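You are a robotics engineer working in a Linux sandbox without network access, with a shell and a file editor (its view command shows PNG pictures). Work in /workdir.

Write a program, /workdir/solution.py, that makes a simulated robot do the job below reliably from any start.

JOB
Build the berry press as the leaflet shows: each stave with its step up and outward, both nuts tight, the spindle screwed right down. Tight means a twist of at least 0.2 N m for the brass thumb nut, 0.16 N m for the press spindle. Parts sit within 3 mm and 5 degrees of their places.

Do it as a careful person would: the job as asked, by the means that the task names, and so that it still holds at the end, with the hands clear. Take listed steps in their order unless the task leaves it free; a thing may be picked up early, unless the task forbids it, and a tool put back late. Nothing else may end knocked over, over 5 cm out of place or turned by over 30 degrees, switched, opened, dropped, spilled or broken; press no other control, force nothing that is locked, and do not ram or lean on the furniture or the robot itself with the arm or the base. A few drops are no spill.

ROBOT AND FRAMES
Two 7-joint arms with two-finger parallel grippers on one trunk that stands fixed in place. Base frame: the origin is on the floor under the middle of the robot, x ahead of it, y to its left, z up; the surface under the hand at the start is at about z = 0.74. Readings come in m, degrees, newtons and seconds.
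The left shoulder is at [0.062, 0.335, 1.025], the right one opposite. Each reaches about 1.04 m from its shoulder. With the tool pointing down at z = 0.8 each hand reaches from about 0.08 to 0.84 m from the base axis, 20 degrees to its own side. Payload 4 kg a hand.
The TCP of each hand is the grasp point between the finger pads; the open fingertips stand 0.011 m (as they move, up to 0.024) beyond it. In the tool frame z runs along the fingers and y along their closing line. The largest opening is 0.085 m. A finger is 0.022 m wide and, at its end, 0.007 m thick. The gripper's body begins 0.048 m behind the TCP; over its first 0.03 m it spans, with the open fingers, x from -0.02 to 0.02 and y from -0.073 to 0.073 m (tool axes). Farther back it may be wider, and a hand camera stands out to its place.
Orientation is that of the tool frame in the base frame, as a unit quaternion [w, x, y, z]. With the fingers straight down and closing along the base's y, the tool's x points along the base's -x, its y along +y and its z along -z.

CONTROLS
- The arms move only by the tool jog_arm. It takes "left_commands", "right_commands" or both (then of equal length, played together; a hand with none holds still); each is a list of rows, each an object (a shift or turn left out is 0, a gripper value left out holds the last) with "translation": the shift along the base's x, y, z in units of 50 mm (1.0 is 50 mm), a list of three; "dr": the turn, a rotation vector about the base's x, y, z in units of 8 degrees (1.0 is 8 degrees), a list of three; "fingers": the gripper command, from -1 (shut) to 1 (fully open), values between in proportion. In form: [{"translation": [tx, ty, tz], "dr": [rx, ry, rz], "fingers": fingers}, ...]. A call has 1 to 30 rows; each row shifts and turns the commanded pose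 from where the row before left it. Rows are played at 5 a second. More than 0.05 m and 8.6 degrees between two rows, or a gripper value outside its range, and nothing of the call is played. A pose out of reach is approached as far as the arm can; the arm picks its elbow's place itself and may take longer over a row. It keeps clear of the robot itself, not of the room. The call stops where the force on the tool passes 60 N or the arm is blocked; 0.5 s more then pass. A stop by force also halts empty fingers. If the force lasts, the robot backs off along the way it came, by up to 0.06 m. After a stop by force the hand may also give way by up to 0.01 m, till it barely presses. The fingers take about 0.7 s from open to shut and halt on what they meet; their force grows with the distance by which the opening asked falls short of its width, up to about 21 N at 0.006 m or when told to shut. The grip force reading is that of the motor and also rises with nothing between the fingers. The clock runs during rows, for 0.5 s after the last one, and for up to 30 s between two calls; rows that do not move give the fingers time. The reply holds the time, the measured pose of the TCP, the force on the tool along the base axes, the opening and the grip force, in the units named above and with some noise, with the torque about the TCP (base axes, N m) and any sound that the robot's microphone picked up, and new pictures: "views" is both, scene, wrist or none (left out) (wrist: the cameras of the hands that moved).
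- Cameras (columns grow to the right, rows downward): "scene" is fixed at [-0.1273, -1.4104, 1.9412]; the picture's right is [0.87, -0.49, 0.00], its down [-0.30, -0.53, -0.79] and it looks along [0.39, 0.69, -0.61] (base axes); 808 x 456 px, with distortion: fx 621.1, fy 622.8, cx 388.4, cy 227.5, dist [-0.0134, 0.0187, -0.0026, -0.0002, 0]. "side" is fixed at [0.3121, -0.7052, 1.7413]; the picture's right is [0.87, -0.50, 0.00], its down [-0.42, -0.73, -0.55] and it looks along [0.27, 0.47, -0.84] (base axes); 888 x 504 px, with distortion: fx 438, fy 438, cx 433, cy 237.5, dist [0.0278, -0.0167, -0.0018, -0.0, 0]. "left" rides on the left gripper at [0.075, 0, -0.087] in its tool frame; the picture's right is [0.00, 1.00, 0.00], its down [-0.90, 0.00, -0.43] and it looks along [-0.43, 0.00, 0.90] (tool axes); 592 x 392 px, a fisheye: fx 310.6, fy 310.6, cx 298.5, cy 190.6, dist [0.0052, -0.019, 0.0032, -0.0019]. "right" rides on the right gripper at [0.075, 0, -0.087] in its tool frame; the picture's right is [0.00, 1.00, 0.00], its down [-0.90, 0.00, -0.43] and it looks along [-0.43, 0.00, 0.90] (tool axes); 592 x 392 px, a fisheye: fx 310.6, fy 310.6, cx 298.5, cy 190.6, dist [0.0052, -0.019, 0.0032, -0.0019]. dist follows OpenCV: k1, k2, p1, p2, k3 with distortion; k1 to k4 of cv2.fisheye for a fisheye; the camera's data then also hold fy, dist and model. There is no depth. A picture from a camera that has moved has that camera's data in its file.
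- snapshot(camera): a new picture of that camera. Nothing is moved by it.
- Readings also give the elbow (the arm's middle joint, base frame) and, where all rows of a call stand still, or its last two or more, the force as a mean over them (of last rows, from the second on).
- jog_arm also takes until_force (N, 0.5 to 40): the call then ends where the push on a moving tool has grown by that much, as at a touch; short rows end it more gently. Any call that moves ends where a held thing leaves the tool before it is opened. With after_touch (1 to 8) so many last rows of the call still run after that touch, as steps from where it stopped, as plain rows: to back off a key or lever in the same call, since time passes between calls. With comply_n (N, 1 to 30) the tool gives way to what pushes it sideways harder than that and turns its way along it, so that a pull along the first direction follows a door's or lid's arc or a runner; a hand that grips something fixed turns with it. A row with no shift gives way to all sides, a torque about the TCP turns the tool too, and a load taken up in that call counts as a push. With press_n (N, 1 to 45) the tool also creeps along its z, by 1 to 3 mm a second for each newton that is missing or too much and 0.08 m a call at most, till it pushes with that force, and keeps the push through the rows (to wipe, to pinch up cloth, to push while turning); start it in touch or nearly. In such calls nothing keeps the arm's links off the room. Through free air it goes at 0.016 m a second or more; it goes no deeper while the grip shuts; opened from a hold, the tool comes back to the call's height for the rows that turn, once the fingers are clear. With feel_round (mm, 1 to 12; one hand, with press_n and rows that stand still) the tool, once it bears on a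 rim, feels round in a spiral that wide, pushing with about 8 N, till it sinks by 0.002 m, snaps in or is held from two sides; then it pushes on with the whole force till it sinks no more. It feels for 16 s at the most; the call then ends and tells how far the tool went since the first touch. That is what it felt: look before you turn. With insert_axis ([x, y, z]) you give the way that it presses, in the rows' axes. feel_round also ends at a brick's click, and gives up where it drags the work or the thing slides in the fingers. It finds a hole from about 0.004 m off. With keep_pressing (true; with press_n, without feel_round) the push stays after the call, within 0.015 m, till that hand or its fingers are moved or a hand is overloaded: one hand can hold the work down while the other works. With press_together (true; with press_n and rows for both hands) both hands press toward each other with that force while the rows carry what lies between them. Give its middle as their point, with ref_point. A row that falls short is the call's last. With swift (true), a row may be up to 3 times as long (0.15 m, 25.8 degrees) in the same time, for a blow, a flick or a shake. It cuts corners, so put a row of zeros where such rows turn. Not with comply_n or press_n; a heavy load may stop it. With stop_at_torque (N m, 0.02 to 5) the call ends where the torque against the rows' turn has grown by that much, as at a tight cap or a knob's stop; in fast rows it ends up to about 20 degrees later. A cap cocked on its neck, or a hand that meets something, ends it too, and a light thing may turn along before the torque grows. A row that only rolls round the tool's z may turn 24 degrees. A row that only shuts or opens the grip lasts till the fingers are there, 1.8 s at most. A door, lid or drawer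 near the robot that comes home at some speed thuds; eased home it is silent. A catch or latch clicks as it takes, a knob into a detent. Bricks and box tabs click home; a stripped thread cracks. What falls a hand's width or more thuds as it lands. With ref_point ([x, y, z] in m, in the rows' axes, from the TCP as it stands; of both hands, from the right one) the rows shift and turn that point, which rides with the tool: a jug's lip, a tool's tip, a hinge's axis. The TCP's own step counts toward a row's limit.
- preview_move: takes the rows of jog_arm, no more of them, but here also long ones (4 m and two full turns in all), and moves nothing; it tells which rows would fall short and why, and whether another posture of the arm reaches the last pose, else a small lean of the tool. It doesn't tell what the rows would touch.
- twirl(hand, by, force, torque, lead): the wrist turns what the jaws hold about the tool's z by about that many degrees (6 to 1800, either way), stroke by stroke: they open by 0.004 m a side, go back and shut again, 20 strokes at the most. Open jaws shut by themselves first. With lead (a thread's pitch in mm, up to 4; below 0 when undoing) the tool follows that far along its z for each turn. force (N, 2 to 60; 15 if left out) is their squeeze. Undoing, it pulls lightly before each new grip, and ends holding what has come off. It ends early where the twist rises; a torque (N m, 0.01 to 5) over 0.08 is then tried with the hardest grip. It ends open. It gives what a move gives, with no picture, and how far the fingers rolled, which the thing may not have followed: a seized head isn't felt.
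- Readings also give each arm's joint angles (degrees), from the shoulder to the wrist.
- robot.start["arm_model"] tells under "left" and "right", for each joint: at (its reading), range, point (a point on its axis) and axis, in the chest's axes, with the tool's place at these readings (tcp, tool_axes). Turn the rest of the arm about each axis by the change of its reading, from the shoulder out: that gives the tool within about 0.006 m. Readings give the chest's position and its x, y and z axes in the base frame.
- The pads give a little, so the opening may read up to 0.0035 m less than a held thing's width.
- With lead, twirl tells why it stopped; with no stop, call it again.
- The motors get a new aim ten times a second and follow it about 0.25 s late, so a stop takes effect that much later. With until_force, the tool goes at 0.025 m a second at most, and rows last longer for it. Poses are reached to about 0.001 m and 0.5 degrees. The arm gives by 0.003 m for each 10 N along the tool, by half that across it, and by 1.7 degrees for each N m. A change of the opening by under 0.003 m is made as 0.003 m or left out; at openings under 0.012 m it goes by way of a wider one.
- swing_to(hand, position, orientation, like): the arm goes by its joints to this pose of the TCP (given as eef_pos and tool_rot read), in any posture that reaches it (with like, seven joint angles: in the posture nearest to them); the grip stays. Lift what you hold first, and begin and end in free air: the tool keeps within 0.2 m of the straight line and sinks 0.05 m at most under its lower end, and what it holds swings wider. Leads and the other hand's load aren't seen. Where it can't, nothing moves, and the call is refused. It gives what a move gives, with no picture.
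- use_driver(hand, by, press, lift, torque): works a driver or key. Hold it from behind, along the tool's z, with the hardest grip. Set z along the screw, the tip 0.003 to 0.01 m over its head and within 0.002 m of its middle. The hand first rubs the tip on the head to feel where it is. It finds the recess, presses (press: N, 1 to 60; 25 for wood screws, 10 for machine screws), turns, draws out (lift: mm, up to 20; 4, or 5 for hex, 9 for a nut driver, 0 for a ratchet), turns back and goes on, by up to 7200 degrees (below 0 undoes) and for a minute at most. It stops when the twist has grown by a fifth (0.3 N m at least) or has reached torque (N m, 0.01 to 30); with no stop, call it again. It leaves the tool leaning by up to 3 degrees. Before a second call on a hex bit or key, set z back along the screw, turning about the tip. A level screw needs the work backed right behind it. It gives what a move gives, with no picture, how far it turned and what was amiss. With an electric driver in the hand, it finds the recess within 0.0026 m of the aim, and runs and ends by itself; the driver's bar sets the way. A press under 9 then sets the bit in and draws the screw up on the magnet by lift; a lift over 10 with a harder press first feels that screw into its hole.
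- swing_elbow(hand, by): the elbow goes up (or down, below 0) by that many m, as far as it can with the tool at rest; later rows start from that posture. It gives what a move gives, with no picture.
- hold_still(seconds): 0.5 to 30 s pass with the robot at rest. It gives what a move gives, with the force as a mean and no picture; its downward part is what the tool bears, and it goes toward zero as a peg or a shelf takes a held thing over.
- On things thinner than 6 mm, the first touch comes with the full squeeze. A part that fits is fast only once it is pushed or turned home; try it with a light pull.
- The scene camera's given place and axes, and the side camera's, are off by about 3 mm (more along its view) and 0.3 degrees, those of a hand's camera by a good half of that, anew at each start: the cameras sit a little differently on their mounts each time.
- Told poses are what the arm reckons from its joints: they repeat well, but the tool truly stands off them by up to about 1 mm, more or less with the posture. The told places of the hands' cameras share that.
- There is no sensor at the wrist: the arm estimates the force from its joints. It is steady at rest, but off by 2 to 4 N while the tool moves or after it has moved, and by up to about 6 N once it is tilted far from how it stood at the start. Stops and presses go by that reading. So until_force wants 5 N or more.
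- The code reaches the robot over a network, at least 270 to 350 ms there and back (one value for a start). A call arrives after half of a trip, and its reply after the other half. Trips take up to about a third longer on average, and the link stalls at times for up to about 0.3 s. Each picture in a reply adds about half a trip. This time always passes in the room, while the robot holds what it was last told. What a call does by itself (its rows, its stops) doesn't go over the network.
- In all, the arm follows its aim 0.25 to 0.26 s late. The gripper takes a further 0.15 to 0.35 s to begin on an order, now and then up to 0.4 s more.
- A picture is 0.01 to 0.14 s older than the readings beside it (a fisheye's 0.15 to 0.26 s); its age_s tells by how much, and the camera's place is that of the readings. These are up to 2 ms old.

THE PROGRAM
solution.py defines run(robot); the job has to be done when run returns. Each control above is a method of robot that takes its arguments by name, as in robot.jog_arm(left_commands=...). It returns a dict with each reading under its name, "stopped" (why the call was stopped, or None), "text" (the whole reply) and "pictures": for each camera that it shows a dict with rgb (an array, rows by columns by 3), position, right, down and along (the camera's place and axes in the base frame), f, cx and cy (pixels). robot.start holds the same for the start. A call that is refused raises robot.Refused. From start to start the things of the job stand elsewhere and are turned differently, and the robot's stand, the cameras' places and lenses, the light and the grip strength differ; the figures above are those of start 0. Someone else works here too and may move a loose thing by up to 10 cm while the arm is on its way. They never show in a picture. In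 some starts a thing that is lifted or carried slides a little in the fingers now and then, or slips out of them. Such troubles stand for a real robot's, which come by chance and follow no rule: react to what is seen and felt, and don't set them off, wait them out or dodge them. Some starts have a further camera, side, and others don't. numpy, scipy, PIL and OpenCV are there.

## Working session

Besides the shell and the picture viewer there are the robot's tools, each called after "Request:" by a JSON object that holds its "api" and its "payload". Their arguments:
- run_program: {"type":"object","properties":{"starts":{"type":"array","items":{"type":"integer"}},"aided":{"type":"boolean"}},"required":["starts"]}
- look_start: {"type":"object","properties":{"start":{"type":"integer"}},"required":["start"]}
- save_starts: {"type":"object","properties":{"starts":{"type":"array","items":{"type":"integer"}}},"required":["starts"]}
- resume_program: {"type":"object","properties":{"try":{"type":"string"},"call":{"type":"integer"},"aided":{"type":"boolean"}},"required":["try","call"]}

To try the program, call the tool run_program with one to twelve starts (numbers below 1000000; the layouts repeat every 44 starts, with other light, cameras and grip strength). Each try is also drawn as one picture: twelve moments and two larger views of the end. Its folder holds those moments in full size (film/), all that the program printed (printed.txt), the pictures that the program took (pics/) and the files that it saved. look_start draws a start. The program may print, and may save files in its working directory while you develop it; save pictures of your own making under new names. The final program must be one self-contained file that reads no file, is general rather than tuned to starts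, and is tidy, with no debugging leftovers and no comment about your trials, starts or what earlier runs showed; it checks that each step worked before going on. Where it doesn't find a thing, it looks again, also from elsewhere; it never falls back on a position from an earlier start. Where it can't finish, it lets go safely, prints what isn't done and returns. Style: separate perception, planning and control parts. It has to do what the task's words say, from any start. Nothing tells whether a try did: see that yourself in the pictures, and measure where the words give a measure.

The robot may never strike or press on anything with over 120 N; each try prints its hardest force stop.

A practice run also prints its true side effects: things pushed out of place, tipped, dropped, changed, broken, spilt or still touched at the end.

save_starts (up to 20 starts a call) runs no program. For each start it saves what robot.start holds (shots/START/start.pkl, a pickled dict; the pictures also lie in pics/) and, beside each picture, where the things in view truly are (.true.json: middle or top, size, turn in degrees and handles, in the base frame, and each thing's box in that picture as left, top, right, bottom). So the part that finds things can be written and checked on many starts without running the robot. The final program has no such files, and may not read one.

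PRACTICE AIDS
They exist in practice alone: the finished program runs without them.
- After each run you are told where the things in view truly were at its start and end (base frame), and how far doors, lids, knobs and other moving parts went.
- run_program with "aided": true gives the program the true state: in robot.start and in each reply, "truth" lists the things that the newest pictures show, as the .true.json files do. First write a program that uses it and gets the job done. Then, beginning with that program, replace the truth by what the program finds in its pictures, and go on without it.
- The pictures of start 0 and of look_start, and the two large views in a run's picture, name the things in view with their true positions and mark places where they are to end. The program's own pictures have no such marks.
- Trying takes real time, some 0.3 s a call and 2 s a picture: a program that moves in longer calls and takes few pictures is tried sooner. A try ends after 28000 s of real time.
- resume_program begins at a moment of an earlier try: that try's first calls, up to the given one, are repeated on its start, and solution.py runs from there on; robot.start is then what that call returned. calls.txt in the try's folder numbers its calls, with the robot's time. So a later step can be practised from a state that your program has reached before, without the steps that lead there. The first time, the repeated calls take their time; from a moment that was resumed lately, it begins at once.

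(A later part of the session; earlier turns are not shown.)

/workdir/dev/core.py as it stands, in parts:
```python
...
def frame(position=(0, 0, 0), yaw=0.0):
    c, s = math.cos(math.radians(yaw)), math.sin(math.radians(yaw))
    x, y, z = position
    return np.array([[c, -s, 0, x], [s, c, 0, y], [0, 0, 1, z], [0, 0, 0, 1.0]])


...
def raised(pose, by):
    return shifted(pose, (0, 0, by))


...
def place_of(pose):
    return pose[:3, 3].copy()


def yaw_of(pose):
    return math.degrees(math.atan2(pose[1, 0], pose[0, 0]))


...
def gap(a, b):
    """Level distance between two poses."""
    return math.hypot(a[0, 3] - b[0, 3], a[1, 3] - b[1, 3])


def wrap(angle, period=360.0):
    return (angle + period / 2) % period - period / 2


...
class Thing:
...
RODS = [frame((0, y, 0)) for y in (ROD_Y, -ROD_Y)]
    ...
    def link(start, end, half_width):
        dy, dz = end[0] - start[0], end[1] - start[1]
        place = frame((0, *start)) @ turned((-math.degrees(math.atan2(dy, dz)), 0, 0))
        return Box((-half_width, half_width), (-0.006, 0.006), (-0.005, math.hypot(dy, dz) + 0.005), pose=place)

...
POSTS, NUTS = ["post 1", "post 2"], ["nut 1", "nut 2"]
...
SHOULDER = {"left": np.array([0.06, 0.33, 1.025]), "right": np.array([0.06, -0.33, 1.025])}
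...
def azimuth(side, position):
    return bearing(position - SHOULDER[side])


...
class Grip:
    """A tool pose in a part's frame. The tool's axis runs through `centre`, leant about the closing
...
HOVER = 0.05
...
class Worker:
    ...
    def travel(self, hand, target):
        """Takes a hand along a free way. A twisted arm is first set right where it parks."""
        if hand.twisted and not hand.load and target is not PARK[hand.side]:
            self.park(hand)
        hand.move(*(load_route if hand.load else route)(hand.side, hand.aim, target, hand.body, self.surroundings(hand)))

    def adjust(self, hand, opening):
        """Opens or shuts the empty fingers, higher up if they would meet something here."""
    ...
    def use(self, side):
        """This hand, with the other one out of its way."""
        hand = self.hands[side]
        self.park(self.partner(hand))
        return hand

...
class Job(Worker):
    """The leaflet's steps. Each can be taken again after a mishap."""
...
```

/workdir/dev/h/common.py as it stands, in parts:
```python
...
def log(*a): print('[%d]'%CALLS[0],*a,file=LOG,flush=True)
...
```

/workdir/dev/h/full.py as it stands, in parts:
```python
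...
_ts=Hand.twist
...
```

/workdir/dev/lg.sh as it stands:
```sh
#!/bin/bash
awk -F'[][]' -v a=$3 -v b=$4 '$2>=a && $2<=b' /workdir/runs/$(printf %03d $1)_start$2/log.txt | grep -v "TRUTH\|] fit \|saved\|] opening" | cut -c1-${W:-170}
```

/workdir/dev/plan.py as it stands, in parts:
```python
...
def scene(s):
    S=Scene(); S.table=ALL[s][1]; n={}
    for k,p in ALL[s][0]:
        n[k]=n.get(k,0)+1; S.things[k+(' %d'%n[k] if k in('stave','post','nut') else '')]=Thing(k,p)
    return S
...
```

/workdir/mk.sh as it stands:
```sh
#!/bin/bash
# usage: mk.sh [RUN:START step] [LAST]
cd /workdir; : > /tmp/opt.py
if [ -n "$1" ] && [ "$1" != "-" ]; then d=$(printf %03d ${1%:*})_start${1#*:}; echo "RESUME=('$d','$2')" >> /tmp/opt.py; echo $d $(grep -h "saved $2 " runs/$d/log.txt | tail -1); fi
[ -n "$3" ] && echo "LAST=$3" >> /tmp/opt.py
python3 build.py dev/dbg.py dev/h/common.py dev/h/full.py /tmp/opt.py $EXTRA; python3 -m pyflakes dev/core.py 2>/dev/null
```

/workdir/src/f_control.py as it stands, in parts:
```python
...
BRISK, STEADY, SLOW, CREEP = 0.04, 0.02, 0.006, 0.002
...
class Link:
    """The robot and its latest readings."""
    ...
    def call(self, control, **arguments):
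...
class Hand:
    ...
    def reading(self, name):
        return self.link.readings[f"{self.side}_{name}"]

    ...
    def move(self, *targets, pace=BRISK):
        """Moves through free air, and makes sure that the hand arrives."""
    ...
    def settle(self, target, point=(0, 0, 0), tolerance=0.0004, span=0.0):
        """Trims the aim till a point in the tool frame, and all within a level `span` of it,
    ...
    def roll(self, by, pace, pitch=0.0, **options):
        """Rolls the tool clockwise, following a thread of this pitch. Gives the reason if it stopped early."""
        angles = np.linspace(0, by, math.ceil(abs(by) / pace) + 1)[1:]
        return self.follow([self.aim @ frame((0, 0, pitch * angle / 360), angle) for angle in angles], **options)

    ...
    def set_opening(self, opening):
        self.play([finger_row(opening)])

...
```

```bash
cd /workdir; for s in 89 93 100; do echo "## $s"; awk '/starting nut 1/,/starting the spindle/' runs/071_start$s/log.txt | grep "== step\|twirl\|locate_on_axis\|VERIFY" | cut -c1-150; done; ls runs | grep "^02[5-9]"
```

```text
## 89
[698] == step 23 starting nut 1
[724] locate_on_axis nut 1 [-2.5 -0.4 -1.7][0. 0. 0.] 0.82 122 <measure_on_thread
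[725] == step 24 tightening nut 1
[728] locate_on_axis nut 1 [ 1.2 -0.   3.7][ 0.  0. -0.] 0.79 110 <measure_on_thread
[735] twirl 900 False {'stopped': None, 'clock': 1632.1}
[736] locate_on_axis nut 1 [-1.8 -0.  -6.1][0. 0. 0.] 0.96 122 <measure_on_thread
[740] twirl 841 False {'stopped': None, 'clock': 1702.9}
[741] locate_on_axis nut 1 [-2.1 -0.2 -3. ][0. 0. 0.] 0.90 124 <measure_on_thread
[745] twirl 360 False {'stopped': None, 'clock': 1734.3}
[746] locate_on_axis nut 1 [-1.9 -0.  -1.2][0. 0. 0.] 0.90 123 <measure_on_thread
[748] STOP twirl the twist at the wrist rose to the torque asked for
[749] twirl 360 True {'stopped': None, 'clock': 1768.9}
[750] locate_on_axis nut 1 [-2.1 -0.1 -0.5][0. 0. 0.] 0.89 124 <measure_on_thread
[752] == step 25 starting nut 2
[818] locate_on_axis nut 1 [-1.4  0.5  0.2][0. 0. 0.] 0.62 232 <measure_on_thread
[819] == step 26 tightening nut 2
[822] locate_on_axis nut 1 [2.  0.  4.3][0. 0. 0.] 0.76 111 <measure_on_thread
[829] twirl 900 False {'stopped': None, 'clock': 1949.2}
[830] locate_on_axis nut 1 [-2.5  1.  -8.7][ 0.  0. -0.] 0.98 120 <measure_on_thread
[837] twirl 821 False {'stopped': None, 'clock': 2020.9}
[838] locate_on_axis nut 1 [-1.9  0.6 -2.2][ 0.  0. -0.] 0.74 230 <measure_on_thread
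[843] twirl 360 False {'stopped': None, 'clock': 2059.7}
[844] locate_on_axis nut 1 [-1.9  0.5 -1.3][ 0.  0. -0.] 0.73 228 <measure_on_thread
[846] STOP twirl the twist at the wrist rose to the torque asked for
[847] twirl 360 True {'stopped': None, 'clock': 2082.0}
[848] locate_on_axis nut 1 [-1.8  0.5 -0.2][ 0.  0. -0.] 0.72 232 <measure_on_thread
[850] == step 27 starting the spindle
## 93
[771] == step 23 starting nut 1
[826] locate_on_axis nut 1 [-1.2  0.2  0.3][0. 0. 0.] 0.77 234 <measure_on_thread
[827] == step 24 tightening nut 1
[830] locate_on_axis nut 1 [ 0.9 -0.4  1.7][0. 0. 0.] 0.77 109 <measure_on_thread
[834] twirl 900 False {'stopped': None, 'clock': 1790.0}
[835] locate_on_axis nut 1 [-1.3  1.  -6.5][0. 0. 0.] 0.97 123 <measure_on_thread
[838] twirl 712 False {'stopped': None, 'clock': 1850.0}
[839] locate_on_axis nut 1 [-1.9  1.1 -2.4][0. 0. 0.] 0.95 126 <measure_on_thread
[842] twirl 360 False {'stopped': None, 'clock': 1881.6}
[843] locate_on_axis nut 1 [-1.8  1.3 -1.1][0. 0. 0.] 0.92 125 <measure_on_thread
[849] STOP twirl the twist at the wrist rose to the torque asked for
[850] twirl 360 True {'stopped': None, 'clock': 1912.5}
[851] locate_on_axis nut 1 [-1.8  1.3 -0.4][0. 0. 0.] 0.91 126 <measure_on_thread
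[853] == step 25 starting nut 2
[876] locate_on_axis nut 1 [-1.4  1.6 -0.6][ 0.  0. -0.] 0.77 237 <measure_on_thread
[877] == step 26 tightening nut 2
[880] locate_on_axis nut 1 [-1.4  1.8 -1.4][ 0.  0. -0.] 0.88 107 <measure_on_thread
[887] twirl 900 False {'stopped': None, 'clock': 2042.3}
[888] locate_on_axis nut 1 [-1.3  1.7 -1.7][ 0.  0. -0.] 0.91 129 <measure_on_thread
[895] twirl 900 False {'stopped': None, 'clock': 2115.5}
[896] locate_on_axis nut 1 [-1.5  1.8 -2.9][ 0.  0. -0.] 0.94 127 <measure_on_thread
[899] twirl 360 False {'stopped': None, 'clock': 2163.2}
[900] locate_on_axis nut 1 [ 0.8  0.8 -2.1][ 0.  0. -0.] 0.72 127 <measure_on_thread
[903] STOP twirl the twist at the wrist rose to the torque asked for
[904] twirl 360 True {'stopped': None, 'clock': 2181.1}
[905] locate_on_axis nut 1 [0.8 0.2 0.2][ 0.  0. -0.] 0.92 129 <measure_on_thread
[907] == step 27 starting the spindle
## 100
[611] == step 23 starting nut 1
[649] locate_on_axis nut 1 [-1.2 -0.5  0.6][0. 0. 0.] 0.72 229 <measure_on_thread
[650] == step 24 tightening nut 1
[653] locate_on_axis nut 1 [-1.9 -0.6 -1.9][ 0.  0. -0.] 0.84 107 <measure_on_thread
[657] twirl 900 False {'stopped': None, 'clock': 1383.8}
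[658] locate_on_axis nut 1 [-1.9 -0.1 -2.1][0. 0. 0.] 0.98 126 <measure_on_thread
[662] twirl 900 False {'stopped': None, 'clock': 1456.0}
[663] locate_on_axis nut 1 [-1.7  0.  -2.8][0. 0. 0.] 1.00 128 <measure_on_thread
[666] twirl 360 False {'stopped': None, 'clock': 1486.6}
[667] locate_on_axis nut 1 [-1.9 -0.3 -1.5][0. 0. 0.] 0.93 127 <measure_on_thread
[670] STOP twirl the twist at the wrist rose to the torque asked for
[671] twirl 360 True {'stopped': None, 'clock': 1508.2}
[672] locate_on_axis nut 1 [-2.6 -1.5 -1.3][0. 0. 0.] 0.55 231 <measure_on_thread
[674] == step 25 starting nut 2
[703] locate_on_axis nut 1 [-0.9 -1.6 -1.1][ 0.  0. -0.] 0.90 126 <measure_on_thread
[704] == step 26 tightening nut 2
[707] locate_on_axis nut 1 [2.2 1.  4.9][0. 0. 0.] 0.86 113 <measure_on_thread
[711] twirl 900 False {'stopped': None, 'clock': 1634.3}
[712] locate_on_axis nut 1 [-1.1 -1.9 -8.2][0. 0. 0.] 0.90 123 <measure_on_thread
[719] twirl 752 False {'stopped': None, 'clock': 1703.1}
[720] locate_on_axis nut 1 [ 0.1 -1.  -0.5][0. 0. 0.] 0.68 237 <measure_on_thread
[726] STOP twirl the twist at the wrist rose to the torque asked for
[727] twirl 601 True {'stopped': None, 'clock': 1767.0}
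[728] locate_on_axis nut 1 [ 0.5 -0.4 -1.7][0. 0. 0.] 0.60 237 <measure_on_thread
[730] == step 27 starting the spindle
025_start5
026_start5
027_start5
028_start5
029_start5
```

```bash
cd /workdir; dev/lg.sh 71 97 128 215 | grep -v " fit \|TWISTED" | cut -c1-190; echo; dev/lg.sh 71 93 690 750 | grep -v " fit \|TWISTED" | cut -c1-190; echo;  dev/lg.sh 71 99 55 105 | grep -v " fit \|TWISTED" | cut -c1-190
```

```text
[132] settle 4 [-0.1 -0.5 -0.7] [-0.3 -0.4 -0.3] [0.1 0.5 0.6]
[133] touch [  9.2   6.  -19.1] False went -18.9 [0.6324 0.2336 0.7728 y33.1 t150.3] [ 0.1 -1.9  1.2]
[133] grip pan right miss [-0.7  0.6 -0.1] [0.6333 0.2335 0.7735 y32.9 t150.0] lean30
[136] locate_held pan 1 [-0.1  0.3  0. ][-0.   0.  -0.1] 1.00 72 <measure_load
[138] locate_held pan 1 [-0.1 -0.   0.1][ 0.1  0.  -0. ] 1.00 72 <measure_load
[138] locate base 1 [0.9 1.1 0. ][0. 0. 0.] 0.79 440 <line_up
[140] settle 1 [-0.3  0.  -1. ] [-0.   0.3 -0.2] [0.2 0.  0.6]
[141] touch [ -0.  -0. -13.] True went -8.9 [0.4396 0.0388 0.7739 y-172.3 t0.5] [ 0.5 -1.8 -0.5]
[143] touch [ -0.   -0.  -11.9] True went 0.2 [0.4404 0.0390 0.7741 y-172.2 t0.3] [ 0.2 -2.3 -1.8]
[145] touch [ -0.   -0.  -12.1] True went 0.0 [0.4406 0.0389 0.7741 y-172.2 t0.3] [ 0.5 -1.6 -1.8]
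[147] touch [ -0.   -0.  -12.1] True went 0.1 [0.4406 0.0389 0.7742 y-172.2 t0.3] [-0.1 -2.  -1.5]
[148] locate_held pan 1 [-1.3 -0.4  0.2][-1.4  4.2  0. ] 1.00 72 <measure_load
[148] TROUBLE the pan does not go all the way down < persist go fit_pan insert bottom_out
[149] touch [0. 0. 0.] False went -0.1 [0.2398 0.5006 1.0797 y44.9 t179.6] [ 0.4 -0.6 -0.1]
[150] touch [  0.   0. 120.] False went 120.3 [0.4417 0.0405 0.8947 y-172.2 t4.1] [ 0.5 -0.4 -3.3]
[152] locate_held pan 1 [-0.3 -0.1  0.1][-0.2  0.8  0. ] 1.00 72 <measure_load
[155] touch [ -0.  -0. -70.] True went -59.1 [0.5145 -0.5632 0.7407 y180.0 t0.1] [ 0.6 -0.1  0.6]
[158] swing right False [-106.7, -13.5, -48.0, 106.9, -10.0, 82.2, 15.7]
[171] swing left True [47.5, -31.2, 54.7, 109.4, 24.6, 89.3, -42.2]
[183] survey  MISSING ['pan']
[183] hunt pan 10 [0.5140 -0.5636 0.7430 y179.9 t1.0] mid [ 0.498 -0.564  0.758] 10s
[192] hunt pan 13 [0.5149 -0.5639 0.7400 y179.7 t0.0] mid [ 0.499 -0.564  0.755] 15s
[193] == step 2 the pan
[198] locate base 2 [0.4 0.1 0. ][0.  0.  0.1] 0.84 912 <measure
[201] locate pan 1 [-0.   0.4  0. ][ 0.  0. -0.] 1.00 72 <measure
[203] settle 1 [ 0.2 -0.1  0.9] [-0.  -0.1  0.4] [-0.1  0.1 -0.6]
[204] touch [-10.5  -3.4 -19.1] False went -19.5 [0.5170 -0.5640 0.7729 y17.8 t150.0] [-1.4  0.3  1.1]
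[204] grip pan right miss [-0.  -0.4 -0. ] [0.5169 -0.5634 0.7724 y17.7 t150.0] lean30
[207] locate_held pan 1 [-1.4 -0.1  0.7][-0.1 -0.2  0.1] 0.97 72 <measure_load
[209] locate_held pan 1 [-0. -0.  0.][-0.  0. -0.] 0.97 72 <measure_load
[209] locate base 1 [-1.  -0.3  0. ][0. 0. 0.] 0.79 480 <line_up
[210] settle 0 [-0.3  0.   0.2] [-0.3  0.   0.2] [0. 0. 0.]
[211] touch [ -0.  -0. -13.] False went -12.7 [0.4407 0.0401 0.7705 y-172.3 t0.0] [-0.4  0.4 -4.6]
[213] touch [-0.  -0.  -8.5] True went -2.1 [0.4409 0.0402 0.7684 y-172.3 t0.1] [-0.1 -0.4 -3.4]

[693] locate base 2 [0.7 0.6 0. ][0.  0.  0.1] 0.77 727 <measure
[693] locate pan 2 [-0.   0.2  0. ][0.  0.  0.4] 0.89 312 <measure
[693] locate hoop 2 [-0.  -0.4  0. ][0.  0.  0.4] 0.83 523 <measure
[693] locate stamp 2 [0.4 0.  0. ][ 0.  0. -4.] 0.59 236 <measure
[694] == step 22 the beam
[700] locate base 2 [-0.   0.3  0. ][ 0.   0.  -0.3] 0.78 628 <measure
[703] locate beam 1 [ 1.1 -0.4  0. ][0.  0.  0.1] 0.99 366 <measure
[704] settle 0 [ 0.2 -0.   0. ] [ 0.2 -0.   0. ] [0. 0. 0.]
[706] touch [  0.   0. -22.] True went -11.1 [0.4532 -0.4598 0.7768 y-0.1 t179.5] [1.7 0.  0.2]
[707] TROUBLE the fingers met something on the way to the beam < go fit_beam obtain take reach_for
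[708] touch [0. 0. 0.] False went 0.0 [0.2394 0.5000 1.0804 y44.9 t180.0] [ 1.5  1.5 -0.4]
[709] touch [0. 0. 0.] False went 0.1 [0.4539 -0.4594 0.8270 y-0.1 t179.7] [ 1.   0.1 -1.8]
[710] swing right False [-107.8, -13.8, -48.2, 107.2, -10.7, 82.0, 17.3]
[723] swing left True [59.4, -39.1, 53.5, 109.0, 30.6, 96.0, -54.6]
[735] survey beam[0.4030 -0.5077 0.7400 y178.0 t0.0] MISSING []
[736] == step 22 the beam
[741] locate base 2 [0.1 0.  0. ][ 0.  0. -0.] 0.74 630 <measure
[744] locate beam 1 [0.3 0.8 0. ][ 0.  0. -0.] 0.99 368 <measure
[749] settle 4 [ 0.5 -0.2  0.4] [ 0.1 -0.3 -0.4] [-0.4  0.4 -0.4]
[750] touch [  0.   0. -22.] False went -21.6 [0.4026 -0.5085 0.7659 y-2.2 t179.8] [-0.7  0.4  0.4]
[750] grip beam right miss [-0. -0.  0.] [0.4023 -0.5081 0.7655 y-2.0 t180.0] lean0

[55] == step 1 placing the base
[61] locate base 2 [1.3 0.1 0. ][ 0.   0.  -0.1] 0.79 950 <measure
[61] plan_move beam [0.5058 -0.0493 0.7400 y89.9 t0.0] -> ('left', '[0.4520 0.3810 0.7400 y-90.0 t0.0]')
[64] locate beam 1 [-0.3  1.   0. ][ 0.   0.  -0.1] 0.94 373 <measure
[66] settle 1 [-0.6 -0.6 -0.6] [-0.3 -0.2 -0.4] [0.5 0.6 0.3]
[67] touch [  0.    5.7 -21.3] True went -8.3 [0.5045 -0.0830 0.7805 y-90.0 t165.0] [-3.9  0.3 -0.3]
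[68] TROUBLE the fingers met something on the way to the beam < go place_base set_aside take reach_for
[69] touch [  0.   0. 100.] False went 100.5 [0.5052 -0.0953 0.9294 y-90.1 t165.2] [-0.3 -0.6 -2.4]
[71] touch [0. 0. 0.] False went 0.0 [0.2396 -0.5005 1.0794 y-45.0 t179.7] [-0.4  1.7  1.2]
[83] swing left False [96.7, 11.2, 152.9, 108.6, -5.2, 81.7, 12.5]
[95] survey  MISSING []
[96] == step 1 placing the base
[102] locate base 2 [-0.4 -0.   0. ][0. 0. 0.] 0.79 948 <measure
[102] plan_move beam [0.5048 -0.0496 0.7400 y89.8 t0.0] -> ('right', '[0.4310 -0.4170 0.7400 y-90.0 t0.0]')
```

```bash
cd /workdir; cat > dev/h/verify.py <<'EOF'
def _tx(r):
    t=r['text']; return (r['stopped'] or '')[:50]+' | '+' / '.join(l for l in t.split('\n') if l and not l.startswith(('left_','right_','chest','clock')))[:260]
def verify(job):
    for n,rod in enumerate(RODS):
        axis=job.scene["base"].pose@rod
        name=min(NUTS,key=lambda n:gap(job.scene[n].pose,axis)); nut=job.scene[name]
        hand=job.use(min(SHOULDER,key=lambda side:gap(frame(SHOULDER[side]),axis)))
        grip=Grip((0,0,0.003),0,azimuth(hand.side,place_of(axis)),0,0.026,0.012)
        job.adjust(hand,grip.opening)
        pose=frame(place_of(nut.pose))@grip.pose
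        job.travel(hand,raised(pose,0.03))
        def to():
            hand.aim=hand.pose; hand.roll(hand.reading("joint angles")[6]*(-1 if hand.side=="left" else 1),20); hand.move(pose,pace=0.01); hand.settle(pose)
        hand.move(pose,pace=0.01); hand.settle(pose)
        if n==0:
            hand.set_opening(0); y0=yaw_of(hand.pose); s=hand.roll(30,2,stop_at_torque=0.25); log('VERIFY roll',n,s,'%.1f'%wrap(y0-yaw_of(hand.pose)),[_ts(hand) for _ in range(3)]); hand.set_opening(grip.opening); log('VERIFY free',[_ts(hand) for _ in range(3)]); to()
            r=job.link.call('twirl',hand=hand.side,by=90.,lead=1.25,torque=0.25); log('VERIFY fwd',n,0.25,_tx(r)); to()
        for T in (0.15,0.22,0.3,0.4,0.55):
            r=job.link.call('twirl',hand=hand.side,by=-60.,lead=-1.25,torque=T); log('VERIFY undo',n,T,_tx(r),hand.opening)
            hand.aim=hand.pose; hand.set_opening(grip.opening); to()
            if 'torque asked' not in (r['stopped'] or ''): break
        hand.move(raised(hand.aim,HOVER),pace=STEADY)
_js2=Job.steps
def _vsteps(self):
    def go():
        try: verify(self)
        except Exception: log('VERIFY failed',traceback.format_exc()[-400:])
    return _js2(self)+[('verify',go)]
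Job.steps=_vsteps
_lc=Link.call
def _call2(self,control,**k):
    r=_lc(self,control,**k)
    if control=='twirl' and r['stopped']: log('TWIRLTEXT',_tx(r))
    return r
Link.call=_call2
EOF
EXTRA="dev/h/drops.py dev/h/verify.py" ./mk.sh; python3 dev/lint.py | grep -i "UNDEFINED"; python3 -c "import solution"; grep -n "twirl" runs/028_start5/printed.txt | head; head -c 1500 runs/028_start5/printed.txt
```

```text
grip l [ 0.525  -0.0622  0.9385] e [0.3 0.2 0.2] F [0.6 0.3 1.4] T [-0.07, -0.29, 0.11] w 0.0239 43.0 t 1106.7
[495] [(0.08, -0.0), (0.16, -0.42), (0.25, -0.83), (0.18, -1.09), (0.25, -1.91), (0.22, -2.17), (0.31, -2.58), (0.34, -3.25), (0.24, -3.41), (0.33, -4.14), (0.29, -4.81)]
[497] (0.07, -4.8)
[499] 0.3 {'stopped': 'the twist at the wrist rose to the torque asked for', 'clock': 1151.1, 'fingers rolled': 2.0, 'strokes': 2}
 l [ 0.525  -0.0616  0.9388] e [0.3 0.8 0.5] F [-0.1  2.1 -0.9] T [-0.02, -0.03, 0.01] w 0.0369 0.0 t 1151.1
[500] nut z -16.9 0.52
[501] 0.4 {'stopped': 'the twist at the wrist rose to the torque asked for', 'clock': 1164.9, 'fingers rolled': 1.0, 'strokes': 2}
 l [ 0.5249 -0.0612  0.9386] e [-0.1  0.4 -0.2] F [0.1 1.6 0. ] T [-0.02, 0.08, -0.04] w 0.036 0.1 t 1164.9
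[502] nut z -17.1 0.47
[503] 0.6 {'stopped': None, 'clock': 1182.4, 'fingers rolled': 90.0, 'strokes': 3}
 l [ 0.5243 -0.0626  0.9379] e [-0.6 -1.4 -0.7] F [-0.6  0.4 -0.2] T [-0.12, -0.15, 0.04] w 0.036 0.0 t 1182.4
[504] nut z -17.4 0.43
```

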